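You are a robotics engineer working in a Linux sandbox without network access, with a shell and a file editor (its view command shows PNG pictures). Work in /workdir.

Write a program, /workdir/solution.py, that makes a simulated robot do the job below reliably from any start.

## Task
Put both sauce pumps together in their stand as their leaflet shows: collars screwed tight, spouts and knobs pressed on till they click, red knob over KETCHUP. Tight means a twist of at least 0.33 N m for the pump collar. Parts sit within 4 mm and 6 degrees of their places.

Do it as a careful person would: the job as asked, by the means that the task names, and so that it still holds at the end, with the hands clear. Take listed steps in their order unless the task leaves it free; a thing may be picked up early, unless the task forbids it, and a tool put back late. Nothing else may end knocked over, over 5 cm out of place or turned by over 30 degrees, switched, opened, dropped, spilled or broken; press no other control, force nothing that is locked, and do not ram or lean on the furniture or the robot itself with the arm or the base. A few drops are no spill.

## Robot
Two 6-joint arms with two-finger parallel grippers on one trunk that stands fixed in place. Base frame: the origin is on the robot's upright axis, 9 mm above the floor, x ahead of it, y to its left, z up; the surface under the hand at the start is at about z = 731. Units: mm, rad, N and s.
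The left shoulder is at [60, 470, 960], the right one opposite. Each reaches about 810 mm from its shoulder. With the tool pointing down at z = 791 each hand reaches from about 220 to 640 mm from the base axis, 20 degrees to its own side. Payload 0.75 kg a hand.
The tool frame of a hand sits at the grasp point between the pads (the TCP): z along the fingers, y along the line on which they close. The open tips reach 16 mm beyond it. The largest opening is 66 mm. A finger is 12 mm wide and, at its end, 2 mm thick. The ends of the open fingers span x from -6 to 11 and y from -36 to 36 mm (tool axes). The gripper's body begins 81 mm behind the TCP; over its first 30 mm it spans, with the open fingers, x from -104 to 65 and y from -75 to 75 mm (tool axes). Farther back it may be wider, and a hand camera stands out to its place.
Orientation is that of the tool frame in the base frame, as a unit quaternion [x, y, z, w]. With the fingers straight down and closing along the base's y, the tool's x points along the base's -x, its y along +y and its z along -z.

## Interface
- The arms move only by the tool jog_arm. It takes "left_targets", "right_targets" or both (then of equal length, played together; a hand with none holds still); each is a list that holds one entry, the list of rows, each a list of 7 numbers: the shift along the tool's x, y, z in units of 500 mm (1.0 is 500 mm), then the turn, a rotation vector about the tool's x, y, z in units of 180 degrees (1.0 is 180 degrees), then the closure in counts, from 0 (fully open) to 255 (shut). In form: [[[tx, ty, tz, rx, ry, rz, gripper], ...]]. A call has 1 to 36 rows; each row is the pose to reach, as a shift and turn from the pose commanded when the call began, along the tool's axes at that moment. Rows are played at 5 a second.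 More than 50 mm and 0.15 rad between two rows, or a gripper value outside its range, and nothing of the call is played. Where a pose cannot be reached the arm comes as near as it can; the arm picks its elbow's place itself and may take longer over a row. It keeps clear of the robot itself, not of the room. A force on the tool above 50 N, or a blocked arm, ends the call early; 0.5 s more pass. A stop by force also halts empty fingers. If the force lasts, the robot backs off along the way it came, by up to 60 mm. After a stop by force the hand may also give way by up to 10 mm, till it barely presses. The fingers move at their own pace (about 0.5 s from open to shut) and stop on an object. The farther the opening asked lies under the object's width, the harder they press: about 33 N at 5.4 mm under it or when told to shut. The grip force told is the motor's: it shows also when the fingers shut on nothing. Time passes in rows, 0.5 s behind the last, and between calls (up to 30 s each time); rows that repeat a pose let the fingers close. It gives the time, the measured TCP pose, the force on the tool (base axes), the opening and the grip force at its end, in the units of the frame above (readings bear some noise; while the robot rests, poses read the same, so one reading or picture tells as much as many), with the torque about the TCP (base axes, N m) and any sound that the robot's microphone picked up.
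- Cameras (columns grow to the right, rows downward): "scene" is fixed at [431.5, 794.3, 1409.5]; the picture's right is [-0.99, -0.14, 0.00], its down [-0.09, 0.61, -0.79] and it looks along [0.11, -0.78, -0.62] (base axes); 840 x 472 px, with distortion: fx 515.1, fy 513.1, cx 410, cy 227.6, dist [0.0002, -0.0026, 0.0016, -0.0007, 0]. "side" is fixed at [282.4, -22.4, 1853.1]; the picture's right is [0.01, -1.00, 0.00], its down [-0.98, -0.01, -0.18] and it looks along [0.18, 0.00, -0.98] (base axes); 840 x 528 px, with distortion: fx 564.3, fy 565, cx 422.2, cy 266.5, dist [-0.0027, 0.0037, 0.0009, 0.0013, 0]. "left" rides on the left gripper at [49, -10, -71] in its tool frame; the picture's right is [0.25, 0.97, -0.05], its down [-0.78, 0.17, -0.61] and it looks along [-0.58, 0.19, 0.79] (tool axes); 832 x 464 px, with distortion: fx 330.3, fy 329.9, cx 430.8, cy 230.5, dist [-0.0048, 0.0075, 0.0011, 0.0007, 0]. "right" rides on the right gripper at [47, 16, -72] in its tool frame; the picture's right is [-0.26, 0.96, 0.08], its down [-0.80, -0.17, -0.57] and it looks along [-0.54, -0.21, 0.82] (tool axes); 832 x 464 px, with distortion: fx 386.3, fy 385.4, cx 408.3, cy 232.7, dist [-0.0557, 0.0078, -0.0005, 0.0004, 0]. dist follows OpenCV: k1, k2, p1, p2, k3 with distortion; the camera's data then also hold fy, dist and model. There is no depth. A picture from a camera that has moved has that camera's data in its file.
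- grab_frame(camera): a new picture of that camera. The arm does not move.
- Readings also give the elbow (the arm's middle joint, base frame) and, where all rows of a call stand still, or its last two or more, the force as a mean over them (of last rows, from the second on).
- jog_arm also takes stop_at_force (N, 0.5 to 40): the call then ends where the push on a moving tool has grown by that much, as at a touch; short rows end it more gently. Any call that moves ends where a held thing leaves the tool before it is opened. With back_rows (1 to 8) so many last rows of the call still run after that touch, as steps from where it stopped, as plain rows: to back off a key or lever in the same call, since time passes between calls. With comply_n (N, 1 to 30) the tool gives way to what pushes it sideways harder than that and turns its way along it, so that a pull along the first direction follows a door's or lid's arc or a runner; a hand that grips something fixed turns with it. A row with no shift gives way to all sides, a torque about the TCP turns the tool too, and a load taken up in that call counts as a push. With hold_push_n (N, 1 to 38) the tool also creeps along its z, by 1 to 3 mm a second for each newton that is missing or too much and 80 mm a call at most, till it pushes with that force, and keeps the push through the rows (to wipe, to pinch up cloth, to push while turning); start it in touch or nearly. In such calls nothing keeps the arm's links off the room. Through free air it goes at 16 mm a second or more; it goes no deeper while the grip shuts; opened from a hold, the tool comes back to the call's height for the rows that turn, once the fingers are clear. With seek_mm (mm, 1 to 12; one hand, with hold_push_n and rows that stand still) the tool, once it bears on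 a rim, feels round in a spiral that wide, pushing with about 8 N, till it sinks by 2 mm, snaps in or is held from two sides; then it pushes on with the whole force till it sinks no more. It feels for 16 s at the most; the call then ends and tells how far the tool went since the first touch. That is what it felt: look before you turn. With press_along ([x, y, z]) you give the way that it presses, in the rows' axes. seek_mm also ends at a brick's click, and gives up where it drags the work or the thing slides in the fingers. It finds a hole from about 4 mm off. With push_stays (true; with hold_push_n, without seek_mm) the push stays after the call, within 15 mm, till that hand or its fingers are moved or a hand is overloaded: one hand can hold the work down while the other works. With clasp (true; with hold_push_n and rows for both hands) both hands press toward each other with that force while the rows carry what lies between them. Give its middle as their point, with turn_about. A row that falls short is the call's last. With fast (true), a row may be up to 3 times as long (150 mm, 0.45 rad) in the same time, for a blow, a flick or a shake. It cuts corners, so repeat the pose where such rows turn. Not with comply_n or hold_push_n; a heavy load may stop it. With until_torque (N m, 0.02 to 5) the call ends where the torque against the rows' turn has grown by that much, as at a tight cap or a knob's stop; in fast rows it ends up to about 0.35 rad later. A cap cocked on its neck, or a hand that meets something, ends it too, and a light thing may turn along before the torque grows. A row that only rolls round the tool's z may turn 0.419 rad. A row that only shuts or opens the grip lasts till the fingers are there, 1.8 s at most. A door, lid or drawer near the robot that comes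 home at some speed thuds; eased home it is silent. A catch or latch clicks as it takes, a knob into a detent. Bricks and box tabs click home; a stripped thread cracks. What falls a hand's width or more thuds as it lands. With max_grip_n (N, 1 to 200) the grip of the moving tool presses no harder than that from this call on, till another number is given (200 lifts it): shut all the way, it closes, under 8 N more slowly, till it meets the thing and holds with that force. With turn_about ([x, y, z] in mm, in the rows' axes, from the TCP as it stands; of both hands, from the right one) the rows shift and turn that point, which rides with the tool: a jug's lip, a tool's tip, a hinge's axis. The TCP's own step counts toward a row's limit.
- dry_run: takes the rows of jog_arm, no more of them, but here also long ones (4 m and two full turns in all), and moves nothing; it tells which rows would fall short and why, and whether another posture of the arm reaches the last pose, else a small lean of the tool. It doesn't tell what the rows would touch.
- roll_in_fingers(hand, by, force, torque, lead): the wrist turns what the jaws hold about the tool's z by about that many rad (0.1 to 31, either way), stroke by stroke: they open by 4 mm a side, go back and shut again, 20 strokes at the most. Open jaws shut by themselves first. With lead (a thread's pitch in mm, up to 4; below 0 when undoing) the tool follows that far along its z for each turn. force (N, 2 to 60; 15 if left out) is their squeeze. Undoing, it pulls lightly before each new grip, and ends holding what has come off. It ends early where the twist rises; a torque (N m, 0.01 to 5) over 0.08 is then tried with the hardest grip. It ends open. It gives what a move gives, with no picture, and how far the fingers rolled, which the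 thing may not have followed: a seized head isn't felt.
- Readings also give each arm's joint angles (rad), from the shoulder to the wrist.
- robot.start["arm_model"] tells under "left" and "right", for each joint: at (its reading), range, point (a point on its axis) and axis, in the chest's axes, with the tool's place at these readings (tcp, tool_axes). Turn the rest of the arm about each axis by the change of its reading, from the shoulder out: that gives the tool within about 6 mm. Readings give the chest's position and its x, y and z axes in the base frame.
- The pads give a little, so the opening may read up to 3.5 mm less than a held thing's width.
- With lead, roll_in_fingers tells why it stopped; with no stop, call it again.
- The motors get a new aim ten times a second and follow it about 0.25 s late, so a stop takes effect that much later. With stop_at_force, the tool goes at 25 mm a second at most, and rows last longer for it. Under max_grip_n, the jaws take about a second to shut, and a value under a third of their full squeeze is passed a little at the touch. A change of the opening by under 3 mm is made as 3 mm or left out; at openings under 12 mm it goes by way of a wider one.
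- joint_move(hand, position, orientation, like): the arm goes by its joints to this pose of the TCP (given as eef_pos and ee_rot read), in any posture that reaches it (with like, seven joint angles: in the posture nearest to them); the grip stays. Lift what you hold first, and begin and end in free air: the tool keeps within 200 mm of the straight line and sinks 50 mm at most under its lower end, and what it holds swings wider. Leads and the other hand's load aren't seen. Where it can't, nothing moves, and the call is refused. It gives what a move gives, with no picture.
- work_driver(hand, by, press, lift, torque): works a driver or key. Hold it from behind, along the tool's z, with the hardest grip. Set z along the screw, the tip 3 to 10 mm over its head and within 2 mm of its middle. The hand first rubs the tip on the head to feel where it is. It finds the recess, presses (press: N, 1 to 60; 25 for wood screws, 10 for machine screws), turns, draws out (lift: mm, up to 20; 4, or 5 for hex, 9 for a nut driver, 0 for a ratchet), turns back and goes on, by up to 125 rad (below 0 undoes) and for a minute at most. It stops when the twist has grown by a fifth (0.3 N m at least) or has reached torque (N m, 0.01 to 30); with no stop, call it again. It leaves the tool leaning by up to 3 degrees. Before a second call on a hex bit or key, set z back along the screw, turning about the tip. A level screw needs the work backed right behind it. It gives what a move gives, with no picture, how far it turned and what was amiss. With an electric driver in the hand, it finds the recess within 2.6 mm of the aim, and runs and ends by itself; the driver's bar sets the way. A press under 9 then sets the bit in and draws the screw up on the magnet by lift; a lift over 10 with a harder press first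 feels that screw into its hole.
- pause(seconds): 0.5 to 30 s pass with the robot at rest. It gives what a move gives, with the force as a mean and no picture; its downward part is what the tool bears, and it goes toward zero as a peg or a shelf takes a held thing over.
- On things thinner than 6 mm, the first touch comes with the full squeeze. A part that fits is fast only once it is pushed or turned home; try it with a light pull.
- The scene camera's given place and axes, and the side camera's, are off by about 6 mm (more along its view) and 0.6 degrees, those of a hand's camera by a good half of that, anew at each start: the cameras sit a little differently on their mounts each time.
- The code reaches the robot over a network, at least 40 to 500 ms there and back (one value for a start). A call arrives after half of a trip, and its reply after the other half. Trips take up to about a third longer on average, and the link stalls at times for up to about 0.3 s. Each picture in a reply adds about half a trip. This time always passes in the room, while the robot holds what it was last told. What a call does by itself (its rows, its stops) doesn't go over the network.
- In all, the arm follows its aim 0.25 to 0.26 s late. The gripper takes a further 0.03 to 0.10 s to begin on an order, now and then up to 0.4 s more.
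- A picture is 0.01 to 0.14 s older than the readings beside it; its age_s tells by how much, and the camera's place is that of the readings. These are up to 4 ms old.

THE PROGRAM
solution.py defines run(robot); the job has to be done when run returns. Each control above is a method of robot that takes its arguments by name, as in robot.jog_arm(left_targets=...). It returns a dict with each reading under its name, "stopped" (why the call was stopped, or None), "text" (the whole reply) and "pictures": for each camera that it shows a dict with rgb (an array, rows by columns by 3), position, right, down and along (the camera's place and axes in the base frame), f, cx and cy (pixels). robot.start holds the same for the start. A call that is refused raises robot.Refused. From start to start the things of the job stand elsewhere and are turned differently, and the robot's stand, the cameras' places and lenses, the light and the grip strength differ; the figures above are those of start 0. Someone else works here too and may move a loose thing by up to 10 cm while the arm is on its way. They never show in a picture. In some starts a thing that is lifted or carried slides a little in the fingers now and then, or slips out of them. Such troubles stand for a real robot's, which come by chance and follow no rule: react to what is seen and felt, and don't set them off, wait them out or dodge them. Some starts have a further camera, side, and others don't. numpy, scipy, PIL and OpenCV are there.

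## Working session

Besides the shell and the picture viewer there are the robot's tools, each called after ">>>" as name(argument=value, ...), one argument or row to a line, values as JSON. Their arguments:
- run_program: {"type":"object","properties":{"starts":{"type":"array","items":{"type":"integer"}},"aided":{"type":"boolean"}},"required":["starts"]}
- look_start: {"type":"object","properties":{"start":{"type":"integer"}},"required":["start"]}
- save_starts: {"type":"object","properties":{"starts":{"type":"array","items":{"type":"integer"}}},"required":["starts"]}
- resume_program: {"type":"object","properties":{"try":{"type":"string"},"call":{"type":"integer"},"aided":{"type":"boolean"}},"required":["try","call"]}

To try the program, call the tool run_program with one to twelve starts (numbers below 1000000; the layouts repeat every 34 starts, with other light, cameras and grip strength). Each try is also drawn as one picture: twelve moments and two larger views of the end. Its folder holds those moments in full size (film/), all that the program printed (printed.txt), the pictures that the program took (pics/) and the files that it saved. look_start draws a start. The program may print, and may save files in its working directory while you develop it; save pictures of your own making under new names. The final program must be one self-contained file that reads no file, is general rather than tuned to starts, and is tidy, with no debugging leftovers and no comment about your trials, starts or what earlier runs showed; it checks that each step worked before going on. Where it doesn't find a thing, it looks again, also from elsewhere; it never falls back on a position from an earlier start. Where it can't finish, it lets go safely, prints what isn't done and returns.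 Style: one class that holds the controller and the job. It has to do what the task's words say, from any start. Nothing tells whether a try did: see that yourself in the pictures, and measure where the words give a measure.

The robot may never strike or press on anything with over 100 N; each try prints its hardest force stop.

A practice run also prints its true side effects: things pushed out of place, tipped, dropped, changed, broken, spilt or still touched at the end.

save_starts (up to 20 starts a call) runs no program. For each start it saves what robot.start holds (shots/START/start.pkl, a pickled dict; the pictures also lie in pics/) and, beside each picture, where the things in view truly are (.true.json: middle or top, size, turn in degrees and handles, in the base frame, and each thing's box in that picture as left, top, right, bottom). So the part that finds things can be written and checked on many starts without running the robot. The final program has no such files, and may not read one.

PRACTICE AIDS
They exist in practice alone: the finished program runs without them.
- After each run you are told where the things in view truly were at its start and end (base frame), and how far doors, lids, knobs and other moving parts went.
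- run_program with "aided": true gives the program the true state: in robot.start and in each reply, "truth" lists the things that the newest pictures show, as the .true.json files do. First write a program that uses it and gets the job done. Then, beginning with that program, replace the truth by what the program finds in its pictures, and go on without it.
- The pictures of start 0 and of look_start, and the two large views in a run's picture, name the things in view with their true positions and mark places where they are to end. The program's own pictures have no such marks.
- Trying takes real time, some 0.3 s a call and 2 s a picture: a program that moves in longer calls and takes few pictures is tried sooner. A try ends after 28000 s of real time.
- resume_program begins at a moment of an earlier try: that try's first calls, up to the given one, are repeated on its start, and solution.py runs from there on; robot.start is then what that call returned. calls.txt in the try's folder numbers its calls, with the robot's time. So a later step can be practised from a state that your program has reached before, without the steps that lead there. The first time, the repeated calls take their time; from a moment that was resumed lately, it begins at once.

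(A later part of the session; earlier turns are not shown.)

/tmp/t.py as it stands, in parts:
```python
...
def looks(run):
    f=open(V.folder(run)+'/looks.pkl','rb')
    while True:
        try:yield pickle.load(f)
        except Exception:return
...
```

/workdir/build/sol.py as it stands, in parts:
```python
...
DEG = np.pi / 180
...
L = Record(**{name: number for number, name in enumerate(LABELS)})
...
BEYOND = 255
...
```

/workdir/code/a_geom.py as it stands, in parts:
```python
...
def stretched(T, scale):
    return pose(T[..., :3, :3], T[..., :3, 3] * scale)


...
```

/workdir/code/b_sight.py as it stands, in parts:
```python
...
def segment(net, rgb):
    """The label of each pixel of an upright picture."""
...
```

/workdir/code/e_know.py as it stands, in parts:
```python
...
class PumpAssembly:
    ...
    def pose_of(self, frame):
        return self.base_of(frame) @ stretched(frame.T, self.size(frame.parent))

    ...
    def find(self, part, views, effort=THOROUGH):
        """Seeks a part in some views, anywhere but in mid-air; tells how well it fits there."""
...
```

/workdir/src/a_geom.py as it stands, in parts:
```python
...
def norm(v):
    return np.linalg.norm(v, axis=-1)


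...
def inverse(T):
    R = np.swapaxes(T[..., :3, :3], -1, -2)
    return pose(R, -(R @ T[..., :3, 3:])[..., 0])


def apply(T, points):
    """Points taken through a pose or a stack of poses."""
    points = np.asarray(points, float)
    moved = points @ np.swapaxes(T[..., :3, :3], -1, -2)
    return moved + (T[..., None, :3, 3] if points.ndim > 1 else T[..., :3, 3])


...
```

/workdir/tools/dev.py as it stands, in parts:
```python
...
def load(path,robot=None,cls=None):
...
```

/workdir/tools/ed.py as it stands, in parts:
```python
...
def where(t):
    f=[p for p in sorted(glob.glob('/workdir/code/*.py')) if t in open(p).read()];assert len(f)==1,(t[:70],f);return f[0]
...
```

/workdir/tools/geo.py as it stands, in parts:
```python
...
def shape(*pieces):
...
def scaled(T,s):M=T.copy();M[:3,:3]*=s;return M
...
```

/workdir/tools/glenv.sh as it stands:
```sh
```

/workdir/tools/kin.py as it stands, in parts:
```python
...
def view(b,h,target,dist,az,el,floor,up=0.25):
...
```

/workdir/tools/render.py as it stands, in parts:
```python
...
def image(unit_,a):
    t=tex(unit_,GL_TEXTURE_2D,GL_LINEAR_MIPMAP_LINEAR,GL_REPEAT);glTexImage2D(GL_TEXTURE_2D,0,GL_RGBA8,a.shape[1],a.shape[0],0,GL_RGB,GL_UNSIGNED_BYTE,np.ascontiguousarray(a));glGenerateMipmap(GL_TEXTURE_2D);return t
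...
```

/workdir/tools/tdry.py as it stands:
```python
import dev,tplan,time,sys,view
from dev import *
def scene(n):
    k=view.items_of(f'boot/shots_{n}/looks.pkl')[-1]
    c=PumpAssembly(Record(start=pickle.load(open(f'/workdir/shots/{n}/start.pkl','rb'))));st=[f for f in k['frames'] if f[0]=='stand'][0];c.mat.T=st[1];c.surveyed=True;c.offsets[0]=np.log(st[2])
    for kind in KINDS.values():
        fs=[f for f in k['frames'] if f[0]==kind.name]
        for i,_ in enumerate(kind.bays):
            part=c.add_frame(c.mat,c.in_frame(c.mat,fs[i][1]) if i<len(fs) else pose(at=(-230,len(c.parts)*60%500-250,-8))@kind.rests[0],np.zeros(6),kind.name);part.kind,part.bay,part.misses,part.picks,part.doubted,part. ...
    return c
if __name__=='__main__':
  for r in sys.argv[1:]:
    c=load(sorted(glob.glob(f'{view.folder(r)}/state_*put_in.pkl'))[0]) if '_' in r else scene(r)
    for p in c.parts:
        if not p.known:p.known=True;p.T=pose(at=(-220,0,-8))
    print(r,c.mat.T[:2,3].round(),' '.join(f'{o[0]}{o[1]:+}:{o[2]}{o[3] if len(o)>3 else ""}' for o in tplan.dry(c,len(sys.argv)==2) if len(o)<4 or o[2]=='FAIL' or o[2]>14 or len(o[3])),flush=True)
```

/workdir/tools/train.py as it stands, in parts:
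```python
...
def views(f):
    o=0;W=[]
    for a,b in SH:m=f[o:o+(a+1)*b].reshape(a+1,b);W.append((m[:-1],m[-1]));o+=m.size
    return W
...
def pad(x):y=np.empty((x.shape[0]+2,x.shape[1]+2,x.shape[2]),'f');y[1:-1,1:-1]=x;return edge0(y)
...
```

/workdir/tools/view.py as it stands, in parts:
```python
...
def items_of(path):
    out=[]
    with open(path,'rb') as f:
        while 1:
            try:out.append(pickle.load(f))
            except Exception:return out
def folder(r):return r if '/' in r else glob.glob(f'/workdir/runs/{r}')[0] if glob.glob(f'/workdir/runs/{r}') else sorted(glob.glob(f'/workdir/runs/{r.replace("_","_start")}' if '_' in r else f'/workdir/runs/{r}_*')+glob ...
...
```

```bash
cd /workdir && cat tools/synth.py | cut -c1-330
```

```text
import sys,time,pickle;sys.path.insert(0,'/workdir/tools')
from render import *
cv2.setNumThreads(1)
rng=np.random.default_rng(int(sys.argv[1]) if len(sys.argv)>1 else 0);Un=rng.uniform;G=rng.normal;P=lambda p:rng.random()<p
def lighting(look):
    az=Un(0,6.28,5);el=np.r_[Un(.6,1.35,2),Un(.25,1,3)];look.ld=np.c_[np.cos(az)*np.cos(el),np.sin(az)*np.cos(el),np.sin(el),Un(.04,.13,5)**2]
    k=Un(.3,1,5)*[1.5,1.3,1,1,1];a=Un(.25,.5);look.lc=(k/(k@np.sin(el))*(1-a))[:,None]*np.exp(G(0,.03,(5,3)));look.amb=a*np.array([1,.97,.88])*np.exp(G(0,.03,3))
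    look.envk=a*Un(2.2,4);look.envrot=.5+(G(0,.05) if P(.5) else Un(0,1));look.bgk=Un(.5,1.2);look.env=rng.integers(3);look.seed=Un(0,1,3);look.cloud=Un(.05,.7);look.gloss=Un(.04,.085);look.flat=(Un(0,1),Un(0,1),P(.75)*Un(.55,1.1)/2048/1.5)
def materials():
    m=np.ones((16,4));j=lambda s,t=.03:np.exp(G(0,s)+G(0,t,3))
    m[TABLE]=*(np.array([.56,.56,.56])*j(.12) if P(.93) else Un(.15,.6)*j(0,.3)),Un(.4,.7);m[MAT]=*(np.array([.033,.17,.088])*j(.2,.13)),Un(.4,.6);m[ROBOT]=*(.03*j(.3)),Un(.38,.6);m[PLAT]=*(.05*j(.3)),.5
    s=np.array([.72,.71,.67])*j(.08,.015);m[STEEL]=*s,Un(.25,.42);m[CHROME]=*s,Un(.2,.38);m[BLACK]=*(.02*j(.3,.05)),Un(.35,.55);m[WHITE]=*(np.array([.8,.79,.72])*j(.06,.02)),Un(.3,.55)
    m[KNOB]=*(np.array([.62,.025,.02])*j(.12,.15)),Un(.3,.5);m[YELLOW]=*(np.array([.8,.5,.02])*j(.08,.08)),Un(.3,.5);m[LABK]=*j(.1,.07),.55;m[LABM]=*j(.1,.07),.55;m[LEAF1]=m[LEAF2]=*(1.05*j(.1,.02)),.7;m[CARD]=*(np.array([.62,.6,.54])*j(.1)),.7
    return m
HOME=dict(pan=(-135,230),grate=(-135,-230),jar=(75,180),lid=(75,305),barrel=(-19.7,175.2),ball=(-81.8,325.4),spring=(-19.7,305.3),plunger=(-19.7,240.3),collar=(-75,180),knob=(-75,250),spout=(-11.6,375.5))
PZ={};LEAN=[0];import os;SMALL=os.environ.get('SMALL');PLACE=os.environ.get('PLACE')
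def seat(k,s):
    if k in('pan','grate'):return pose(about(Z,G(0,.008)),(TRAY_X+G(0,.8),G(0,1.5),8.2 if k=='pan' else 11.5))
    z=dict(jar=6.1,lid=92.1,barrel=31.7,ball=37,spring=Un(45,62),plunger=PZ[s],collar=103.8+(Un(0,9) if P(.4) else 0),knob=PZ[s]+Un(50,60),spout=100.3+(Un(0,6) if P(.2) else 0))[k]
    return pose(about(Z,G(0,.015)),(dict(jar=0,lid=0,spout=SOCKET_X).get(k,NECK_X),s*BAY_Y,z+2.1))@pose(turn(np.r_[G(0,.07,2)*(k=='plunger' and LEAN[0]),0]))
def rest(k,xy,odd=True):
    R=np.eye(3)
    if k=='spout':R=about(X,rng.choice([-1,1])*(np.pi/2+Un(-.05,.25)))@about(Z,G(0,.12))
    elif odd and P(.2 if k not in('jar','lid','pan','grate') else .05):R=about(Y,np.pi if P(.3) or k in('lid','pan','grate') else np.pi/2-(.44 if k=='knob' else -.07 if k=='plunger' else 0))
    elif odd and P(.12):R=about(Y,G(0,.2))
    T=pose(about(Z,G(0,.25) if k in('pan','grate') and P(.8) else Un(0,6.28))@R);T[:2,3]=xy-apply(T,MESHES[k].middle)[:2];T[2,3]=-apply(T,MESHES[k].V)[:,2].min()-8.2*(xy[0]<-195 or abs(xy[1])>425);return T
WILD=os.environ.get('WILD');import sol as S_
def wild(k,xy,others):
    kind=S_.KINDS[k];ups=[r[2,:3] for r in kind.rests]+[-Z]+dict(pan=[X,-Z],grate=[X,-X],jar=[],lid=[-Z,np.array([-.12,0,-1]),np.array([0,.45,-1])],barrel=[X,X],plunger=[X],spring=[X],spout=[]).get(k,[])
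    R=S_.aligning(np.array(ups[rng.integers(len(ups))],float),Z);u=rng.random()
    if u<.4:R=about(about(Z,Un(0,6.28) if k not in('pan','grate') else G(np.pi/2,.35))@X,Un(.08,.9)*rng.choice([-1,1]))@R
    elif u>.93:R=turn(G(0,2,3))
    T=pose(about(Z,Un(0,6.28))@R);T[:2,3]=xy-apply(T,MESHES[k].middle)[:2];V=apply(T,kind.cloud);T[2,3]=(np.where((np.abs(V[:,:2]+(19.9,0))<(159.9,410.2)).all(1),0,-8.2)-V[:,2]).max();V=apply(T,kind.cloud)
    zs=np.arange(0,190,1.5);W=V[None]+np.outer(zs,Z)[:,None];hit=np.zeros(len(zs),bool)
    for n,O in others:
        if n in('mat','stand') or norm(O[:2,3]-xy)<220:
            Q=apply(inverse(O),W.reshape(-1,3)).reshape(W.shape)
            for b in S_.SOLIDS[n]:hit|=S_.distance_to(b,Q).min(1)<.3
    z=zs[hit].max(initial=0);return shifted(T,z*Z),z
def foot(k,T):
    V=apply(T,MESHES[k].V)[:,:2];return cv2.convexHull(V.astype('f'))
GRIP=dict(barrel=[(90,35),(70,27.4)],ball=[(8,16)],spring=[(42,19.5),(30,19.5)],plunger=[(62,11.8),(45,11.8)],collar=[(15,48.5)],knob=[(21,42)])
def grasp(k,T,side):
    """tool pose and width"""
    hd=-side*Un(-.3,1.4);tl=Un(0,1.2);a=np.array([np.sin(tl)*np.cos(hd),np.sin(tl)*np.sin(hd),-np.cos(tl)]);R=T[:3,:3]
    if k in GRIP or k=='lid' or k=='spout' and PLACE and P(.8):
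        if k=='spout':c,w=(0,0,26),17
        elif k=='lid':c,w=((NECK_X,0,18),37.5) if P(.8) else ((SOCKET_X,0,16),20.8)
        else:z,w=GRIP[k][rng.integers(len(GRIP[k]))];c=(0,0,z)
        y=np.cross(R[:,2] if k!='ball' else Z,a+.01*X)
    else:
        sg=rng.choice([-1,1]);o=dict(pan=[((0,G(0,30),9),53,X),((sg*25,G(0,30),10),3,X)],grate=[((0,G(0,30),13),43,X),((0,13*rng.integers(-2,3),14),7,Y)],jar=[((sg*49,G(0,15),80),2.4,X),((G(0,15),sg*44,80),2.4,Y)],
            spout=[((0,0,25),17,Y),((-Un(10,45),0,52),9.3,Y),((-Un(15,45),0,52),9.3,Z),((0,0,25),17,X),((0,0,25),17,about(Z,Un(0,6))@X)])[k];c,w,y=o[rng.integers(len(o))];y=R@y
    y=unit(y);a=unit(a-y*(a@y));x=np.cross(y,a)
    if (x@[np.cos(hd),np.sin(hd),1]>0)!=P(.15):x,y=-x,-y
    return pose(np.c_[x,y,a],apply(T,c)-a*Un(2,13)-x*G(3,2)),w
def mount(side):
    al=unit(np.array([-.59,side*.13,.79])+G(0,.05,3));r=unit(np.cross(np.cross(al,Y+side*G(.2,.08)*X),al));return pose(np.c_[r,np.cross(al,r),al],np.array([50,-side*14,-71])+G(0,[4,4,2.5]))
def aim(eye,at,roll=0):
    a=unit(at-eye);r=unit(np.cross(a,Z+1e-3*X));return pose(np.c_[r,np.cross(a,r),a]@about(Z,roll),eye)
def arm(T,w,M,side,base,k):
    sh=base+[0,470*side,0];wr=apply(T,(0,0,-200*k));q,ok=joints(sh,T);up,fo,_,_=links(sh,q);fo=shifted(fo,wr-apply(fo,300*X));S=scaled(T,k)
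    return [('finger',S@F,0) for F in finger_poses(w)]+[('palm',S,0),('cam',S@M,0),('forearm',fo,0),('upper arm',up,0)]
ORDER=[('pan',1),('grate',-1)]+[(k,s) for k in 'jar lid barrel ball spring plunger collar knob spout'.split() for s in(1,-1)]
def scene():
    PZ[1]=Un(88,114) if P(.3) else G(90.5,1);PZ[-1]=PZ[1]+G(0,2);k_=Un(1,1.08);base=np.array([-Un(500,590),G(0,50),Un(200,230)]);lx=Un(158,178);I=np.eye(4);fl=rng.choice([-1,1])
    items=[(n,I,0) for n in FIXED]+[('table',pose(about(Z,G(0,.04)),(G(10,20),G(0,40),0)),0),('platform',pose(about(Z,G(0,.04)),base+[140,0,-130]),0),('leaf1',pose(about(Y,.52),(lx,Un(5,35),-7)),0),('leaf2',pose(about(Y,.52),(lx,-Un(5,35),-7)),0),('foot',pose(at=(lx,0,0)),0)]
    order=[(k,s if k in('pan','grate') else s*fl) for k,s in ORDER];stage=0 if P(.12) else rng.integers(0,21);parts=[]
    if SMALL and P(.75):stage=rng.choice([10,11,12,13,16,17,18,18,18,19,19,19,20])
    if PLACE:stage=rng.choice([2,3,4,5,6,7,8,9,10,10,11,11,12,13,14,15,16,17,18,18,18,19,19,19,20])
    if WILD:stage=rng.choice([0,0,0,1,1,1,2,3,4,4,5,6,6,7,10,12,14,15,16,18])
    LEAN[0]=stage<15
    if (PLACE or WILD) and P(.35):items=items[:-3]
    used=[foot('stand',I)];held=[foot(f'holder{n}',I) for n in range(10)];off={s:np.r_[G(0,1,2),0] for s in(1,-1)};ky=rng.choice([-1,1])
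    for n,(k,s) in enumerate(order):
        if n<stage:T=shifted(seat(k,s),off[s]*(n>1))
        else:
            h=np.array(HOME[k])*[1,1 if n<2 else s]
            if k in('barrel','ball','spring','plunger','spout') and P(.25):T=pose(about(Z,Un(0,6.28)),(*h,3.5*(k=='ball')))
            else:
                for t in range(60):
                    xy=h+G(0,12+t,2) if P(.5) or k in('jar','lid') and P(.7) else np.array([Un(-260,60),Un(-440,440)]);T=rest(k,xy);f=foot(k,T)
                    if f[:,0,0].max()<155 and all(cv2.intersectConvexConvex(f,u)[0]<1 for u in used+held):break
            used.append(foot(k,T))
        parts.append([k,T,int(k=='knob' and s==(-1 if n<stage else ky))])
    extra=[]
    for k in rng.choice(['spout','spout','spring','spring','plunger','plunger','ball','knob','grate'],16)[:16*bool(SMALL)]:
        for t in range(20):
            xy=np.array([Un(-290,-170),Un(-480,480)] if P(.5) else [Un(-200,120),rng.choice([-1,1])*Un(400,560)])
            for _ in range(8):
                T=rest(k,xy)
                if abs(T[2,2])<.5 or k in('ball','grate'):break
            f=foot(k,T)
            if all(cv2.intersectConvexConvex(f,u)[0]<1 for u in used+held):
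                used.append(f);same=[p for p in parts[stage:stage+1] if p[0]==k]
                if same and P(.6):same[0][1]=T
                else:extra.append([k,T,int(k=='knob' and P(.5))])
                break
    if WILD:
        others=[('mat',I),('stand',I)]+[(p[0],p[1]) for j,p in enumerate(parts) if j!=stage]
        for j,k in enumerate([order[stage][0]]+list(rng.choice('pan pan pan grate grate grate jar jar lid lid lid barrel barrel barrel barrel collar knob plunger spring spout ball'.split(),11))):
            for t in range(12):
                u=rng.random();xy=np.array([Un(-340,-170),Un(-520,520)] if u<.5 else [Un(-200,100),Un(-560,560)] if u<.85 else [Un(-150,40),Un(-130,130)]);T,z=wild(k,xy,others)
                if z<1 or z<25 and P(.4) or u>.85 and P(.5):break
            others.append((k,T))
            if j:extra.append([k,T,int(k=='knob' and P(.5))])
            else:parts[stage][1]=T
    parts+=extra
    n=min(stage,19) if P(.8) or PLACE or WILD else rng.integers(min(stage,19),20);k,s=order[n];side=s if P(.8) else -s;T=parts[n][1];mode=rng.choice(['pick','lift','place','done'],p=[.15,.1,.55,.2] if PLACE else [.75,.25,0,0] if WILD else [.33,.17,.4,.1])
    if n>stage:mode='pick'
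    if mode in('place','done') and stage<20:T=shifted(seat(k,s),off[s])
    if mode=='place':
        up=dict(jar=80,barrel=85,ball=90,spring=75,plunger=20,collar=Un(0,75),knob=15,spout=14).get(k,5);T=nudged(T,np.r_[G(0,.05,3),G(0,4,2),up+abs(G(0,12))] if P(.75) else np.r_[G(0,.01,3),0,0,Un(0,up)])
    if mode=='lift':T=nudged(T,np.r_[G(0,.1 if P(.6) else .8,3),G(0,10,2),Un(50,160)] if P(.75) else np.zeros(6))
    parts[n][1]=T
    for t in range(12):
        H,w=grasp(k,T,side)
        if apply(H,MESHES['palm'].V)[:,2].min()>5:break
    w/=k_;focus=apply(T,MESHES[k].middle)
    if mode in('pick','done'):w=66 if P(.1 if PLACE else .6) else min(66,w+Un(8,25));u=Un(0,1)**1.3*(.4 if PLACE else 1);H=nudged(H@pose(at=-Z*u*150),G(0,1,6)*np.r_[[.15]*3,[30]*3]*u+[0,0,0,0,0,u*40])
    M=mount(side);hand=arm(H,w,M,side,base,k_);C=scaled(scaled(H,k_)@M,1/k_);cams=[('own',C@pose(turn(G(0,.06,3)),np.r_[G(0,4,2),Un(0,4)]*(j>0)),Un(295,435)) for j in range(3)]
    M2=mount(-side);az=side*Un(.1,1.9);el=Un(.1,.75) if PLACE else Un(.05,1.3);d=Un(140,270) if PLACE else Un(130,330);at=focus if mode!='place' else T[:3,3];eye=at-d*np.array([np.cos(az)*np.cos(el),np.sin(az)*np.cos(el),-np.sin(el)]);eye[2]=max(eye[2],Un(110,170))
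    C2=aim(eye,at,np.pi+G(0,.6))@pose(turn([Un(-.1,.45),G(0,.15),0]));hand+=arm(C2@inverse(pose(M2[:3,:3],M2[:3,3]*k_)),66,M2,-side,base,k_);cams+=[('other',C2@pose(turn(G(0,.1,3)),np.r_[G(0,4,2),Un(0,4)]),Un(295,435)) for j in range(3 if PLACE else 2)]
    near=[apply(t,MESHES[kk].middle) for kk,t,_ in parts];near=[p for p in near if norm(p-focus)<170]
    if extra:near=[apply(t,MESHES[kk].middle) for kk,t,_ in extra]
    for _ in range(6 if WILD else 5 if extra else 1 if PLACE else 2):
        at=near[rng.integers(len(near))];az=G(0,.9);el=Un(.35,1.5);cams.append(('free',aim(at-Un(130,480)*np.array([np.cos(az)*np.cos(el),np.sin(az)*np.cos(el),-np.sin(el)]),at,G(0,.5))@pose(turn([G(0,.2),G(0,.35),0])),Un(295,435)))
    far=[]
    if P(.4):far=[('far',aim(np.array([-150,Un(700,900)*(1 if P(.8) else -1),660])+G(0,[120,50,60]),np.array([-60,0,0.])+G(0,50,3),G(0,.05)),Un(470,600)),('far',aim(np.array([-300,0,1100])+G(0,[90,80,80]),np.array([-100,0,0.])+G(0,20,3),G(0,.05)),Un(500,640))]
    if far:far.append(far[rng.integers(2)])
    return items+[tuple(p) for p in parts]+hand,parts,focus,T,cams,far
def tone(a):
    a=np.maximum(a,0)*np.float32(np.exp(G(.3,.25))*np.clip(.2/(a[::8,::8].mean()+.01),.5,2.5)**Un(0,.6));p=np.float32(Un(2,4));a=a/(1+a**p)**(1/p);return (a**np.float32(1/2.2)*255+.5).astype('u1')
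def upright(C,jit=0):return int(np.round((np.arctan2(C[2,0],-C[2,1])+jit)/(np.pi/2)))%4
def crops(size=256):
    items,parts,focus,T,cams,far=scene();look=Record(mats=materials());out=[];mid=np.array([apply(t,MESHES[k].middle) for k,t,_ in parts])
    for group,centre,cell in((cams,focus,2.6),(far,np.array([-60.,0,0]),6.)):
        if group:voxels(items,look.mats,centre,cell)
        for j,(kind,C,f) in enumerate(group):
            if C[2,3]<35:continue
            c=apply(inverse(C),np.r_[[focus,T[:3,3]],mid]);u=c[:,:2]/c[:,2:]*f;ok=np.flatnonzero((c[:,2]>20)&(np.abs(u)<[430,250]).all(1))
            if kind!='far' and j in((0,1,3,4) if PLACE else (0,3)) and j//3 in ok:at=u[j//3]+G(0,35,2)
            elif len(ok) and P(.78):w=1/c[ok,2];at=u[rng.choice(ok,p=w/w.sum())]+G(0,55,2)
            else:at=Un(-1,1,2)*[400,220]
            at=np.clip(at,[-416+size/2-20,-232+size/2-30],[416-size/2+20,232-size/2+30]);cx,cy=size/2-at;lab=labels(items,C,f,cx,cy)
            top=np.bincount(lab.ravel()).max()/lab.size
            if top>.97 or top>.8 and P(.7) or (lab==L.robot).mean()>Un(.5,.95):continue
            lighting(look);k=upright(C,G(0,.12));out.append((np.rot90(tone(colour(items,look,C,f,cx,cy)),k),np.rot90(lab,k)))
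    return out
if __name__=='__main__':
    setup(256,256)
    if len(sys.argv)<3:
        from sheet import sheet
        crops();t=time.time();o=[]
        while len(o)<90:o+=crops()
        print((time.time()-t)/len(o));sheet([a[...,::-1] for a,b in o[::4][:21]],'v/a.png',7,.8)
    else:
        for b in range(int(sys.argv[2])):
            o=[]
            while len(o)<1000:o+=crops()
            np.save(f'/workdir/data/tmp{sys.argv[1]}.npy',np.array([np.dstack(x) for x in o[:1000]]));import os;os.rename(f'/workdir/data/tmp{sys.argv[1]}.npy',f'/workdir/data/syn_{sys.argv[1]}_{b}.npy')
```

```bash
cd /workdir && sed -n 75,155p tools/train.py | cut -c1-300
```

```text
    if len(y)<50:return 0,0
    f,tape=forward(W,rgb);h,w,c=f.shape;fy=np.clip(y/2+.75,1,h-2.001);fx=np.clip(x/2+.75,1,w-2.001);iy,ix=fy.astype(int),fx.astype(int);fy-=iy;fx-=ix;i=iy*w+ix;n=len(i)
    S=csr_matrix((np.c_[(1-fy)*(1-fx),(1-fy)*fx,fy*(1-fx),fy*fx].astype('f').ravel(),np.c_[i,i+1,i+w,i+w+1].ravel(),np.arange(n+1)*4),(n,h*w));p=S@f.reshape(-1,c);z=p@W[-1][0]+W[-1][1];z-=z.max(1)[:,None];np.maximum(z,-22,out=z);np.exp(z,out=z);z/=z.sum(1)[:,None];t=lab[y,x];t=np.where(t==254,L.robo
    if G is not None:
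        z-=.0002/K;z[np.arange(n),t]-=.9998;z*=np.float32(wt/3072);G[-1][0][:]+=p.T@z;G[-1][1][:]+=z.sum(0);backward(W,G,edge0((S.T@(z@W[-1][0].T)).reshape(h,w,c)),tape)
    return -np.log(pt).mean()*wt,wt
def ortho(M):
    M=M/(np.linalg.norm(M)+1e-12)
    for _ in range(5):A=M.T@M;M=3.4445*M+M@(-4.775*A+2.0315*A@A)
    return M
def quantise(f,step=.2):
    o=f.copy();ints=[];scales=[]
    for w,b in views(o):
        s=np.float16(np.sqrt((w**2).mean(0))*step*min(1,(w.size/30000)**.5)*(1.15 if w.size>3e4 else .9)+1e-4);s=np.maximum(s,np.float16(np.abs(w).max(0)/120));q=np.round(w/s);w[:]=q*s;b[:]=np.float16(b);ints.append(q.astype('i1'));scales+=[s,np.float16(b)]
    return o,ints,scales
_n=np.random.default_rng(0).normal(0,1,(680,680,4)).astype('f');_n=_n[...,:3]*.6+_n[...,3:]*.8;NOISE=[_n,cv2.GaussianBlur(_n,(0,0),.55)*1.7,cv2.GaussianBlur(_n,(0,0),.9)*2.4]
def fetch(fs,r):
    with open(fs[r.integers(len(fs))],'rb') as f:n=(os.fstat(f.fileno()).st_size-128)//262144;a=np.frombuffer(os.pread(f.fileno(),262144,128+262144*int(r.integers(n))),'u1').reshape(256,256,4)
    if r.random()<.5:a=a[:,::-1]
    if r.random()<.04:a=np.rot90(a,r.integers(4))
    return augment(np.ascontiguousarray(a[...,:3]),r),np.ascontiguousarray(a[...,3])
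def index():
    I=sum((pickle.load(open(f,'rb')) for f in glob.glob('/workdir/data/real/*.idx')),[]);w=np.array([i[2] for i in I])**.7;return I,np.cumsum(w/max(w.sum(),1e-9))
def ungreen(rgb,mat,to):
    x=rgb.astype('f');w=np.array([-1,1,0],'f');g=cv2.GaussianBlur(x@w-.035*x[...,1],(0,0),.6)/max(mat@w-.035*mat[1],12)
    return (x+np.clip(g,0,1.25)[...,None]*(to-mat).astype('f'))
def table_colour(mat,r):return np.minimum(mat[1]*r.uniform(1.1,1.9),225)*np.exp(r.normal(0,.025,3))
CUT=[]
def paste(rgb,lab,mat,r,count):
    if not CUT:CUT.extend(v for k,v in pickle.load(open('/workdir/data/cut.pkl','rb')).items() for _ in range(int(1+2*(k[1]>0))*(3 if k[0]=='barrel' else 2 if k[0] in('ball','spring','spout','plunger') else 1)))
    h,w=lab.shape;x=rgb.astype('f');good=np.flatnonzero(((lab==0)*(rgb[...,1]>90)|(lab==L.mat)&(r.random()<.5)|(lab>3)&(r.random()<.15))[::8,::8])
    for _ in range(count*(len(good)>60)):
        v=CUT[r.integers(len(CUT))];c,m=v[r.integers(len(v))];j=good[r.integers(len(good))];at=np.array([j%(w//8),j//(w//8)])*8;s=min(np.exp(r.normal(.05,.22)),220/max(c.shape[:2]))
        y=(ungreen(c[...,:3],m,table_colour(m,r)) if lab[at[1],at[0]]!=L.mat else c[...,:3].astype('f'))*np.float32(np.clip(mat[1]/m[1],.75,1.3)**.7);l=c[...,3]
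        if r.random()<.5:y,l=y[:,::-1],l[:,::-1]
        A=cv2.getRotationMatrix2D((c.shape[1]/2,c.shape[0]/2),r.uniform(-180,180)*(1 if r.random()<.7 else .15),s);A[:,2]+=at-np.array(c.shape[1::-1])/2
        l2=cv2.warpAffine(np.ascontiguousarray(l),A,(w,h),flags=cv2.INTER_NEAREST);front=(lab!=L.robot)&(lab!=255);al=cv2.warpAffine(cv2.GaussianBlur((l>0).astype('f'),(0,0),r.uniform(.6,1.1)),A,(w,h))
        sg=max(c.shape[:2])*s*r.uniform(.03,.12);sh=cv2.warpAffine(cv2.GaussianBlur(al[::4,::4],(0,0),sg/4+.3),np.c_[4*np.eye(2),r.normal(0,sg,2)],(w,h));x*=(1-r.uniform(0,.45)*sh*front)[...,None]
        x+=(al*front)[...,None]*(cv2.warpAffine(np.ascontiguousarray(y),A,(w,h),flags=cv2.INTER_CUBIC,borderMode=cv2.BORDER_REPLICATE)-x);lab=np.where((l2>0)&front,l2,lab)
    return cv2.convertScaleAbs(relu(x)),lab
def fetch_real(ix,r,open_=None):
    if open_ is None:open_=r.random()<.25
    f,cs,_=ix[0][np.searchsorted(ix[1],r.random()*.99999)]
    try:a=np.load(f,mmap_mode='r')
    except Exception:return fetch_real(ix,r)
    t=np.array(a[4::12,4::12]);t=t[t[...,3]==L.mat][:,:3];mat=np.percentile(t,65,axis=0) if len(t)>20 else np.array([55.,115,90])
    H,Wd=a.shape[:2];h,w=[(256,256),(256,256),(224,320),(320,416)][r.integers(4)];c=cs[r.integers(len(cs))]+r.normal(0,25,2);u=r.random()
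    if open_:
        t=np.array(a[4::12,4::12]);g=t[...,1].astype('f');flat=(t[...,3]==L.mat)|(t[...,3]==0)&(g>100)&(cv2.dilate(g,None)-cv2.erode(g,None)<30);flat=cv2.blur(flat.astype('f'),(h//12,h//12),borderType=cv2.BORDER_CONSTANT);j=np.flatnonzero(flat>.5)
        if len(j)<r.uniform(1,300) or (t[...,3]==L.mat).mean()<.08:return fetch_real(ix,r,True)
        j=r.choice(j);c=np.array([j%flat.shape[1],j//flat.shape[1]])*12.
    if u<.45:
        x,y=np.clip(c-[w/2,h/2],0,[Wd-w,H-h]).astype(int);a=a[y:y+h,x:x+w];rgb,lab=a[...,:3],a[...,3]
    else:
        s=np.exp(r.normal(0,.16));c=np.clip(c,np.array([w,h])*.42/s,[Wd-w*.42/s,H-h*.42/s]);A=cv2.getRotationMatrix2D(tuple(c),r.normal(0,14),s);A[:,2]+=np.array([w,h])/2-c
        rgb=cv2.warpAffine(a,A,(w,h),flags=cv2.INTER_CUBIC,borderMode=cv2.BORDER_REPLICATE)[...,:3];lab=cv2.warpAffine(a,A,(w,h),flags=cv2.INTER_NEAREST,borderValue=(255,)*4)[...,3]
    if r.random()<.5:rgb,lab=rgb[:,::-1],lab[:,::-1]
    bare=r.random()<.3+.2*open_ and (lab[::8,::8]==L.mat).mean()>.2
    if r.random()<.03+.4*(f.endswith('side.npy') or bare):k=r.integers(4);rgb,lab=np.rot90(rgb,k),np.rot90(lab,k)
    rgb,lab=np.ascontiguousarray(rgb),np.ascontiguousarray(lab)
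    if bare:rgb=cv2.convertScaleAbs(relu(ungreen(rgb,mat,table_colour(mat,r))));lab=np.where(lab==L.holder,255,lab*(lab!=L.mat)).astype('u1')
    if r.random()<.1+.8*open_:rgb,lab=paste(rgb,lab,mat,r,r.integers(1,3)+2*open_)
    return augment(np.ascontiguousarray(rgb),r,.6),np.ascontiguousarray(lab)
if __name__=='__main__':
    name,steps,lr,share=sys.argv[1],int(sys.argv[2]),float(sys.argv[3]),float(sys.argv[4]);r=np.random.default_rng();path=f'/dev/shm/{name}.bin';new=not os.path.exists(path);M=np.asarray(np.memmap(path,'f','w+' if new else 'r+',shape=(3*NP+1,)));P,M1,M2=M[:-1].reshape(3,-1)
    if new:
        for k,(w,b) in enumerate(views(P)):w[:]=r.normal(0,(2/len(w))**.5*(.4 if k in(4,7,10,13) or k>13 else 1),w.shape)
        if len(sys.argv)>5:P[:]=np.load(sys.argv[5])
    acc=np.zeros((2,2));t0=time.time();done=0
    while M[-1]<steps:
        if done%50==0:fs=[glob.glob('/workdir/data/syn_*.npy'),index()]
        u=M[-1]/steps;g=np.zeros(NP,'f');G=views(g);W=views(quantise(P)[0] if share and u>.85 else P.copy())
        for b in range(8):k=int(r.random()<share);acc[k]+=one(W,G,*(fetch,fetch_real)[k](fs[k],r),r)
        n=np.linalg.norm(g)
        if not np.isfinite(n):continue
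        g/=n;M[-1]+=1;s=int(M[-1]);e=np.float32(lr*min(s/150,1,(1-u)/.7+.003));M1*=.92;M1+=.08*g;M2*=.995;M2+=.005*g*g+1e-20;ad=views(M1/(np.sqrt(M2/np.float32(1-.995**s))+1e-7))
        for k,((w,b),(m,_),(a,ab)) in enumerate(zip(views(P),views(M1*.92+.08*g),ad)):
            w*=1-e*.03;w-=e*(a*1.5 if k==len(SH)-1 else ortho(m)*np.float32(3.2*max(1,w.shape[1]/len(w))**.5));b-=e*ab
        done+=1
        if done%250==0:print(s,(acc[:,0]/(acc[:,1]+1e-9)).round(4),round(time.time()-t0),flush=True);acc*=0;np.save(f'/workdir/data/{name}.npy',P)
    np.save(f'/workdir/data/{name}.npy',P)
```

```bash
cd /workdir && cat tools/twild.py | cut -c1-400; cat tools/dev.py | cut -c1-260
```

```text
"""python tools/twild.py make | [kinds] [views=2] [v=1] : pose search on drawn label maps of parts in wild poses"""
from tdry import *
import sol as S_,copy
rng=np.random.default_rng(1);Un=rng.uniform;G=rng.normal
def make():
    import gl
    src=open('/workdir/tools/synth.py').read();exec(src[src.index('def wild('):src.index('def foot(')].replace('-8.2','-10').replace('u>.93','u>1'),globals());cases=[]
    for j,name in enumerate(('pan grate jar lid '*18+'barrel collar knob plunger spring spout '*7+'ball '*3).split()):
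        n=int(rng.integers(30));c=scene(n)
        for kind,bay in c.steps():
            if kind.name==name:break
            b=c.berth(kind,bay);c.seat(c.loose(kind.name)[0],b,b.T)
        p=c.loose(name)[0];others=[('mat',np.eye(4))]+[(f.shape,c.in_frame(c.mat,c.pose_of(f))) for f in c.parts if f is not p];near=rng.random()<.4
        for t in range(30):
            xy=c.in_frame(c.mat,c.over(c.berth(kind,bay)))[:2,3]+G(0,25,2) if near else np.array([Un(-300,20),Un(-400,400)]);T,z=wild(name,xy,others)
            if near or z<20:break
        if near and name in('pan','grate','jar','lid','barrel') and rng.random()<.4:T=nudged(c.in_frame(c.mat,c.in_world(c.berth(kind,bay).host,c.berth(kind,bay).T)),G(0,1,6)*[.05,.05,.03,2,2,1]+[0,0,0,0,0,4])
        p.T=T;point=apply(c.pose_of(p),p.kind.shape.middle);views=[]
        for arm,rise,d,err in zip(sorted(c.arms,key=lambda a:norm(point-a.shoulder)),(65,40),(300,160+p.kind.shape.radius),(30,5)):
            at=point+G(0,err,3)*[1,1,0];R=tool_axes(np.arctan2(*(at-arm.shoulder)[1::-1])+G(0,.2),(52-rise+G(0,8))*DEG);eye=at-R@arm.mount[:3,2]*(d+Un(0,60));H=pose(R,eye-R@arm.mount[:3,3]);C=H@arm.mount
            items=[(f.shape,scaled(c.pose_of(f),c.scale)) for f in c.frames if f.shape not in(None,'finger','leaflets')]+[('finger',H@s@pose(at=33*Y)) for s in(np.eye(4),MIRROR)]
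            l=gl.labels(items,C,dict(f=360,cx=416,cy=232),(464,832));w=[cv2.resize(G(0,.7,(24,42)).astype('f'),(832,464),interpolation=cv2.INTER_CUBIC) for _ in range(2)];yy,xx=np.mgrid[:464,:832].astype('f')
            l=cv2.remap(np.ascontiguousarray(l),xx+w[0],yy+w[1],cv2.INTER_NEAREST);l=np.pad(np.where(l==L.mustard,L.ketchup,l)[3:-3,3:-3],3,constant_values=BEYOND)
            views.append((cv2.imencode('.png',l)[1],c.in_frame(c.mat,nudged(C,G(0,1,6)*[.001,.001,.001,.3,.3,.3]))))
        cases.append((name,{k:v for k,v in vars(c).items() if k not in('robot','net')},p.number,T,views))
    pickle.dump(cases,gzip.open('/workdir/data/wild.pkl','wb'))
if sys.argv[1:]==['make']:make();sys.exit()
o=dict(a.split('=') for a in sys.argv[1:] if '=' in a);kinds=[a for a in sys.argv[1:] if '=' not in a];res={}
for k in o:
    if k.isupper():setattr(S_,k,eval(o[k]))
for j,(name,d,number,T,views) in enumerate(pickle.load(gzip.open('/workdir/data/wild.pkl'))):
    if kinds and name not in kinds and str(j) not in kinds:continue
    c=object.__new__(PumpAssembly);vars(c).update(d);c.random=np.random.default_rng(int(o.get('seed',0)))
    for q in c.parts:q.kind=KINDS.get(q.kind.name,STAND)
    p=c.frames[number];p.known=False
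    c.views=[Record(labels=cv2.imdecode(l,0),rgb=np.zeros((464,832,3),'u1'),focal=360,centre=np.array([416,232]),moves=-1,depth=np.broadcast_to(1e4,(464,832)),camera=Record(parent=c.mat,T=C,slot=None,arm=None)) for l,C in views][:int(o.get('views',2))]
    seen=[int((p.kind.worth[v.labels]>.5).sum()) for v in c.views];t=time.process_time();c.find(p,c.views);m=pose(at=p.kind.shape.middle);e=span(nearest_like(p.kind,p.T,T)@m,T@m,40) if p.known else 999
    r=res.setdefault(name,[0,0,0,0]);r[0]+=e<4;r[1]+=1;r[2]+=e>=4 and p.fit>PLAIN;r[3]+=time.process_time()-t
    if e>=4 and 'v' in o:
        f=p.fit;F=p.T;p.T=T;p.known=True;c.loosen(p,(1,1,1,1,1,1));a,b=c.fit(c.views,[p])[number];print(j,name,seen,f'err {e:.0f} fit {f:.2f} true fit {a/(b+15):.2f}',pdesc(T),'|',pdesc(F))
print({k:f'{v[0]}/{v[1]} false {v[2]} {v[3]/v[1]:.1f}s' for k,v in res.items()})
"""Development wrapper: logs calls, looks and states. Options in /workdir/dev.json."""
import sys,os,json,pickle,gzip,time,glob,traceback,shutil,functools,numpy as np
sys.path[:0]=['/workdir/build']
import sol
from sol import *
np.set_printoptions(precision=1,suppress=True,linewidth=170)
def desc(T):z=T[:3,2];return f'{T[:3,3]} t{np.degrees(np.arccos(np.clip(-z[2],-1,1))):.0f} a{np.degrees(np.arctan2(z[1],z[0])):.0f}'
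def pdesc(T):return f'{T[:3,3]} tilt {np.degrees(np.arccos(np.clip(T[2,2],-1,1))):.1f} yaw {np.degrees(heading(T)):.1f}'
def short(v):
    if isinstance(v,Record):
        if hasattr(v,'hand'):return v.hand
        if hasattr(v,'kind'):return f'{v.kind.name}#{getattr(v,"number",v.bay)}'
        if hasattr(v,'name'):return v.name
        if hasattr(v,'number'):return str(v.shape)
        return '{'+' '.join(f'{k}={short(x)}' for k,x in vars(v).items())+'}'
    if isinstance(v,np.ndarray):return desc(v) if v.shape==(4,4) else str(v) if v.size<8 else f'arr{v.shape}'
    if isinstance(v,(tuple,list)):return '('+','.join(short(x) for x in v[:6])+')'
    if isinstance(v,dict):return ','.join(map(str,v))
    if isinstance(v,float):return f'{v:.2f}'
    return str(v)
def save(c,path):
    d={k:v for k,v in vars(c).items() if k not in('robot','net')}
    d['views']=[Record(**{**vars(v),'depth':None}) for v in c.views]
    with gzip.open(path,'wb',1) as f:pickle.dump(d,f)
def load(path,robot=None,cls=None):
    c=object.__new__(cls or PumpAssembly);vars(c).update(pickle.load(gzip.open(path)));c.robot=robot;c.net=sol.load_net()
    if not hasattr(c,'mat'):
        c.mat,c.stand=c.frames[:2];c.mat.shape,c.stand.shape='mat','stand';c.stand.T=np.eye(4);c.landmarks.pop(1);c.stand.kind,c.stand.bay,c.stand.fit=STAND,None,None;c.parts.insert(0,c.stand);c.surveyed=True;c.clicks=0
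        for p in c.seated.values():
            if p.parent is c.mat:p.parent=c.stand
            if p.kind.name in('ball','spring'):p.T=pose(at=KINDS[p.kind.name].seat)
        for a in c.arms:a.squeeze=200;a.last_opening=a.opening
    if not hasattr(c,'moves'):
        c.moves=0
        for v in c.views:v.moves=-1
    for v in c.views:v.depth=np.broadcast_to(1e4,v.labels.shape)
    if not hasattr(c,'troubled'):c.troubled=False;c.wanted=c.arms[0].held or c.arms[1].held
    for p in c.parts:
        if not hasattr(p,"flat"):p.flat=True
        if not hasattr(p,"shunned"):p.shunned=0
        if not hasattr(p,"red"):p.red=.3
        if not hasattr(p,'misses'):p.misses=0;p.doubted=False
        p.kind=KINDS.get(p.kind.name,STAND)
        if not hasattr(p,'home'):p.home=p.bay is not None;p.picks=p.turned=p.clicks=0
    return c
class Logged:
    def __init__(s,robot,n=0):s.r=robot;s.start=robot.start;s.n=n;s.t=robot.start.get('time',0);s.f=open('trace.txt','w',1);s.depth=0;s.log=open('calls.pkl','wb');s.looks=open('looks.pkl','wb');s.pic={};s.truth=None;s.mark=n;s.began=time.time();s.fits={}
    def say(s,*a):print(f'{s.n:4} {s.t:6.1f} '+' '*s.depth,*a,file=s.f)
    c=None;plan=None
    def drop(s,k):
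        """opens the fingers during a carry, once for each entry of OPT drops"""
        arm=next((a for a in (s.c.arms if s.c else []) if a.held and a.hand+'_targets' in k),None)
        if not arm or arm.opening or arm.held.shape not in OPT.get('drops',[]):return False
        if s.plan is None or s.plan[0] is not arm.held:s.plan=[arm.held,np.random.randint(4,42)]
        rows=k[arm.hand+'_targets'][0];at=s.plan[1];s.plan[1]-=len(rows)
        if at>=len(rows) or at>29:return False
        at=max(at,0);rows=(rows+rows[-1:]*3)[:at+3];g=int(max(255-255*(arm.width+12)/66,0))
        k[arm.hand+'_targets']=[rows[:at]+[r[:6]+[g] for r in rows[at:]]+rows[-1:]*4];OPT['drops'].remove(arm.held.shape);s.plan=None;return True
    def __getattr__(s,name):
        def call(**k):
            if s.n-s.mark>OPT.get('patience',130) or time.time()-s.began>60*OPT.get('minutes',70):raise SystemExit('dev limit')
            fake=name=='jog_arm' and s.drop(k)
            try:r=getattr(s.r,name)(**k)
            except s.r.Refused as e:s.say('REFUSED',name,e);raise
            if fake:r['stopped']='stopped: TEST DROP';s.mark=s.n
            s.n+=1;s.t=r.get('time',s.t)
            for cam in r.get('pictures') or {}:s.pic[cam]=s.n
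            if r.get('truth'):s.truth=r['truth']
            pickle.dump((s.n,name,k,{a:b for a,b in r.items() if a!='pictures'}),s.log);s.log.flush()
            ex=[l for l in r['text'].split('\n') if 'ound' in l and 'round' not in l or 'heard' in l or 'microph' in l]
            if r.get('stopped') or ex:s.say('!!',r.get('stopped'),*ex)
            return r
        return s.r.Refused if name=='Refused' else call
QUIET=set('''set_upright clearance unexplained scatter look_from get_clear loose blur neighbour in_the_way take onlookers point_ahead scale add_part listen add_frame loosen size angles base_of pose_of in_world in_frame hang twists belief believe in_sight fit t
 cruise trace room obstacles load apart routes grips_of crowding strain holds spots berth over stir check_grip grips_well advance check_held make_room run pictures persist steps seat pose_in fetch lower_in'''.split())
class Dev(PumpAssembly):
    def steps(c):return [(k,b) for k,b in super().steps() if not((k.name,b) in c.seated and c.seated[k.name,b].home) and k.name not in OPT.get('skip',[]) and b*OPT.get('bay',0)>=0]
    def persist(c,times,step,*a):return True if step==c.survey and c.surveyed else super().persist(times,step,*a)
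    def take_in(c,pictures,*a,**k):
        t=time.process_time();r=super().take_in(pictures,*a,**k);R=c.robot
        frames=[(f.shape,c.pose_of(f),c.size(f),getattr(f,'fit',None),f.number,bool(f.parent and f.parent.arm)) for f in c.frames if f.shape and f.known]
        for name,v in zip(pictures,c.views[-len(pictures):]):
            pickle.dump(dict(n=R.pic.get(name,0),name=name,pic={k:x for k,x in pictures[name].items() if k!='rgb'},labels=cv2.imencode('.png',v.labels)[1],C=c.pose_of(v.camera),frames=frames,truth=R.truth,
                             offsets=c.offsets,tools={a.hand:(c.pose_of(a.tool),float(a.width),c.angles(a)) for a in c.arms}),R.looks)
        R.looks.flush();R.fits={p.number:p.fit for p in c.parts};R.say('look',*pictures,f'stand {r:.2f}',' '.join(f'{p.kind.name[:3]}{p.number}:{p.fit:.2f}' for p in c.parts if p.fit is not None and (p.fit<.6 or p.parent.arm or p is getattr(c,'focus',None))),f
                              *[f'held {pdesc(c.pose_of(a.held))}' for a in c.arms if a.held]);return r
def traced(name):
    f=getattr(PumpAssembly,name)
    def g(c,*a,**k):
        R=c.robot
        if name in OPT.get('keep',['put_in','insert','screw','seek','set_down','pick','push_home','recover']):
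            vs=c.views;c.views=[Record(**{**vars(v),'rgb':None}) for v in vs] if c.seated else vs;save(c,f'state_{R.n:04}_{name}.pkl');c.views=vs
        if name=='approach':c.focus=a[1]
        if name in('put_in','screw','push_home'):
            R.mark=R.n;R.say('real',round((time.time()-R.began)/60,1))
            if name=='put_in' and a[0].name==OPT.get('until'):raise SystemExit('dev end')
        leaf=name in('glide','open_to','travel','hop','find','plan','choose','redness','inspect')
        if not leaf and name!='close_in':R.say(name,*map(short,a),*[f'{x}={short(y)}' for x,y in k.items()])
        R.depth+=1;t=time.process_time()
        try:r=f(c,*a,**k)
        except Exception as e:R.say('xx',name,repr(e)[:200]);raise
        finally:R.depth-=1
        t=time.process_time()-t;t=f'({t:.1f}s)' if t>.3 else ''
        if name=='glide':e=gap(a[1],c.pose_of(a[0].tool));R.say(name,a[0].hand,desc(a[1]),'err',e[3:],np.degrees(e[:3]),'F',a[0].force,'Mz',a[0].moment[2],'w',a[0].width,*map(short,k.values()))
        elif name=='open_to':R.say(name,a[0].hand,short(float(a[1])),'->',a[0].width)
        elif name in('travel','hop'):R.say(name,a[0].hand,desc(c.pose_of(a[0].tool)),'err',gap(links(a[0].shoulder,a[1])[3],c.base_of(a[0].tool))[3:] if a[1:] else '',t)
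        elif name=='find':R.say(name,short(a[0]),f'{a[0].fit:.2f}',pdesc(c.pose_of(a[0])),t)
        elif name=='inspect':
            if a[0].fit is not None and a[0].fit!=R.fits.get(a[0].number):R.say('refit',short(a[0]),f'{a[0].fit:.2f}',pdesc(c.pose_of(a[0])),t)
        elif leaf:R.say(name,*map(short,a),'->',short(r),t)
        elif r is not None and name not in('carry',) and not(name in('close_in','watch') and r):R.say(' ->',short(r))
        return r
    return g
OPT=json.load(open('/workdir/dev.json')) if os.path.exists('/workdir/dev.json') else {}
if '_start' in os.getcwd():OPT.update(OPT.get('per',{}).get(os.getcwd().split('_start')[1].split('_')[0],{}))
for n,f in vars(PumpAssembly).items():
    if callable(f) and n not in QUIET and n not in OPT.get('quiet',[]) and not n.startswith('_') and not isinstance(f,staticmethod):setattr(Dev,n,traced(n))
def run(robot):
    t0=time.process_time();open('code.py.txt','w').write(open('/workdir/build/sol.py').read().split('\nWEIGHTS = ')[0])
    if robot.start.get('time',0)>0:
        here=os.getcwd().split('_start')[1].split('_')[0]
        path=[p for p in OPT['states'] if p.split('_start')[1].split('/')[0].split('_')[0]==here][0];R=Logged(robot,int(path.split('state_')[1][:4]));c=load('/workdir/runs/'+path,R,Dev)
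    else:R=Logged(robot);c=Dev(R)
    R.c=c
    try:
        if OPT.get('script'):exec(open('/workdir/'+OPT['script']).read(),{**globals(),'c':c,'R':R})
        else:c.run()
    except SystemExit as e:R.say(e);print(e)
    except Exception:R.say(traceback.format_exc());print(traceback.format_exc()[-400:])
    save(c,f'state_{R.n:04}_end.pkl');print(f'calls {R.n} time {R.t:.0f} cpu {time.process_time()-t0:.0f} seated {len(c.seated)}')
```

```bash
cd /workdir && . tools/env.sh && cat > tools/treal.py <<'E'
"""python tools/treal.py RUN:kind:N,N[+N,N..] ... : find a kind in stored looks with the built net"""
import dev,view,sys
from dev import *
def setup(run,ns,kind,K={}):
    d=view.folder(run);ks=[k for k in K.setdefault(run,None) or K.__setitem__(run,view.items_of(d+'/looks.pkl')) or K[run] if k['n'] in ns]
    st=sorted(glob.glob(d+'/state_*.pkl'));c=load(([s for s in st if int(s.split('state_')[1][:4])<=min(ns)] or st[:1])[-1]);c.robot=Record(say=lambda *a:0);c.views=[]
    for k in ks:
        rgb=np.ascontiguousarray(view.image(d,k)[...,::-1]);C=k['C'];q=round(np.arctan2(C[2,0],-C[2,1])/(90*DEG));l=np.rot90(segment(c.net,np.rot90(rgb,q)),-q);m=[f for f in k['frames'] if f[0]=='mat'][0];p=k['pic']
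        c.views.append(Record(rgb=rgb,labels=np.pad(np.where(l==L.mustard,L.ketchup,l)[3:-3,3:-3],3,constant_values=BEYOND),focal=p['f'],centre=np.array([p['cx'],p['cy']]),moves=-1,depth=np.broadcast_to(1e4,l.shape),camera=Record(parent=c.mat,T=stretched(inverse(m[1])@C,1/m[2]),slot=None,arm=None)))
    ps=[p for p in c.parts if p.shape==kind];return c,min(ps,key=lambda p:(p.bay is not None,p.known,p.fit or 0)),ks
if __name__=='__main__':
  for a in sys.argv[1:]:
    run,kind,sets=a.split(':')
    for s in sets.split('+'):
        c,p,ks=setup(run,[int(n) for n in s.split(',')],kind);p.known=False;c.find(p,c.views);at=apply(scaled(c.pose_of(p),c.scale),p.kind.shape.middle)
        t=min([t for k in ks for t in k['truth'] or [] if t['name'].split()[-1]==kind],key=lambda t:norm(at-t['centre']),default=None)
        print(run,kind,s,f'fit {p.fit:.2f}',at,f'tilt {np.degrees(np.arccos(p.T[2,2].clip(-1,1))):.0f} flat {p.flat}','| true',t and (np.array(t['centre']),t['tilt']),flush=True)
E
python tools/treal.py 026_153:knob:928+930+945+928,930+930,945; tr_ 026_166 230 420 150 | grep -n "barrel" | head -30
```

```text
026_153 knob 928 fit 0.00 [ 378.7 -118.   764.5] tilt 38 flat False | true (array([ 387., -117.,  764.]), 90)
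026_153 knob 930 fit 0.00 [ 378.7 -118.   764.5] tilt 38 flat False | true (array([ 387., -117.,  764.]), 90)
026_153 knob 945 fit 0.00 [ 378.7 -118.   764.5] tilt 38 flat False | true (array([ 387., -117.,  764.]), 90)
026_153 knob 928,930 fit 0.00 [ 378.7 -118.   764.5] tilt 38 flat False | true (array([ 387., -117.,  764.]), 90)
026_153 knob 930,945 fit 0.00 [ 378.7 -118.   764.5] tilt 38 flat False | true (array([ 387., -117.,  764.]), 90)
2:230 find barrel#29 0.00 [361.1 71.6 751.9] tilt 0.1 yaw -121.3
3:230 pose_in barrel [0. 0.1 0. -0. 0. -0.4] 0.9846153846153847
6:230 put_in barrel 1
7:230 choose barrel#1 -> barrel#29 
8:230 pose_in barrel [-0.4 0.1 -0. -195.8 -34.3 -34.2] 0
9:230 plan barrel#29 arr(1, 4, 4) 4 -> {cost=0.69 arm=left grip=38 spot=None} 
10:230 pick L barrel#29 38
11:230 approach L barrel#29 {tips=arr(144, 4, 4) widths=arr(144,) openings=arr(144,) costs=arr(144,)} 38
16:233 find barrel#29 0.00 [361.1 71.6 751.9] tilt 0.1 yaw 61.0 
17:233 xx approach RuntimeError('the barrel has moved')
18:233 xx pick RuntimeError('the barrel has moved')
20:233 seek barrel#29
25:237 find barrel#29 0.00 [361.1 71.6 751.9] tilt 0.1 yaw 61.0
26:237 find barrel#29 0.00 [361.1 71.6 751.9] tilt 0.1 yaw -121.1
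30:239 find barrel#29 0.00 [361.1 71.6 751.9] tilt 0.1 yaw 61.0
34:241 find barrel#29 0.00 [361.2 71.6 751.9] tilt 0.1 yaw -121.1
53:251 find barrel#29 0.00 [361.2 71.6 751.9] tilt 0.1 yaw 61.0
57:253 find barrel#29 0.00 [361.2 71.6 751.9] tilt 0.1 yaw -121.1
61:255 find barrel#29 0.00 [361.2 71.6 751.9] tilt 0.1 yaw 61.0
78:265 find barrel#29 0.00 [361.4 71.7 751.9] tilt 0.1 yaw -121.1
82:267 find barrel#29 0.00 [361.4 71.7 751.9] tilt 0.1 yaw 61.0
88:270 find barrel#29 0.00 [361.3 71.7 751.9] tilt 0.1 yaw -121.1
89:270 find barrel#29 0.00 [361.3 71.7 751.9] tilt 0.1 yaw 61.0
91:270 xx choose RuntimeError('the barrel is not to be seen')
93:270 seek barrel#29
98:274 find barrel#29 0.00 [361.3 71.7 752. ] tilt 0.1 yaw -121.1
99:274 find barrel#29 0.00 [361.3 71.7 752. ] tilt 0.1 yaw 61.0
103:276 find barrel#29 0.00 [361.3 71.7 752. ] tilt 0.1 yaw -121.1
107:278 find barrel#29 0.00 [361.3 71.7 752. ] tilt 0.1 yaw 61.0
124:288 find barrel#29 0.00 [361.2 71.7 752. ] tilt 0.1 yaw -121.1
```

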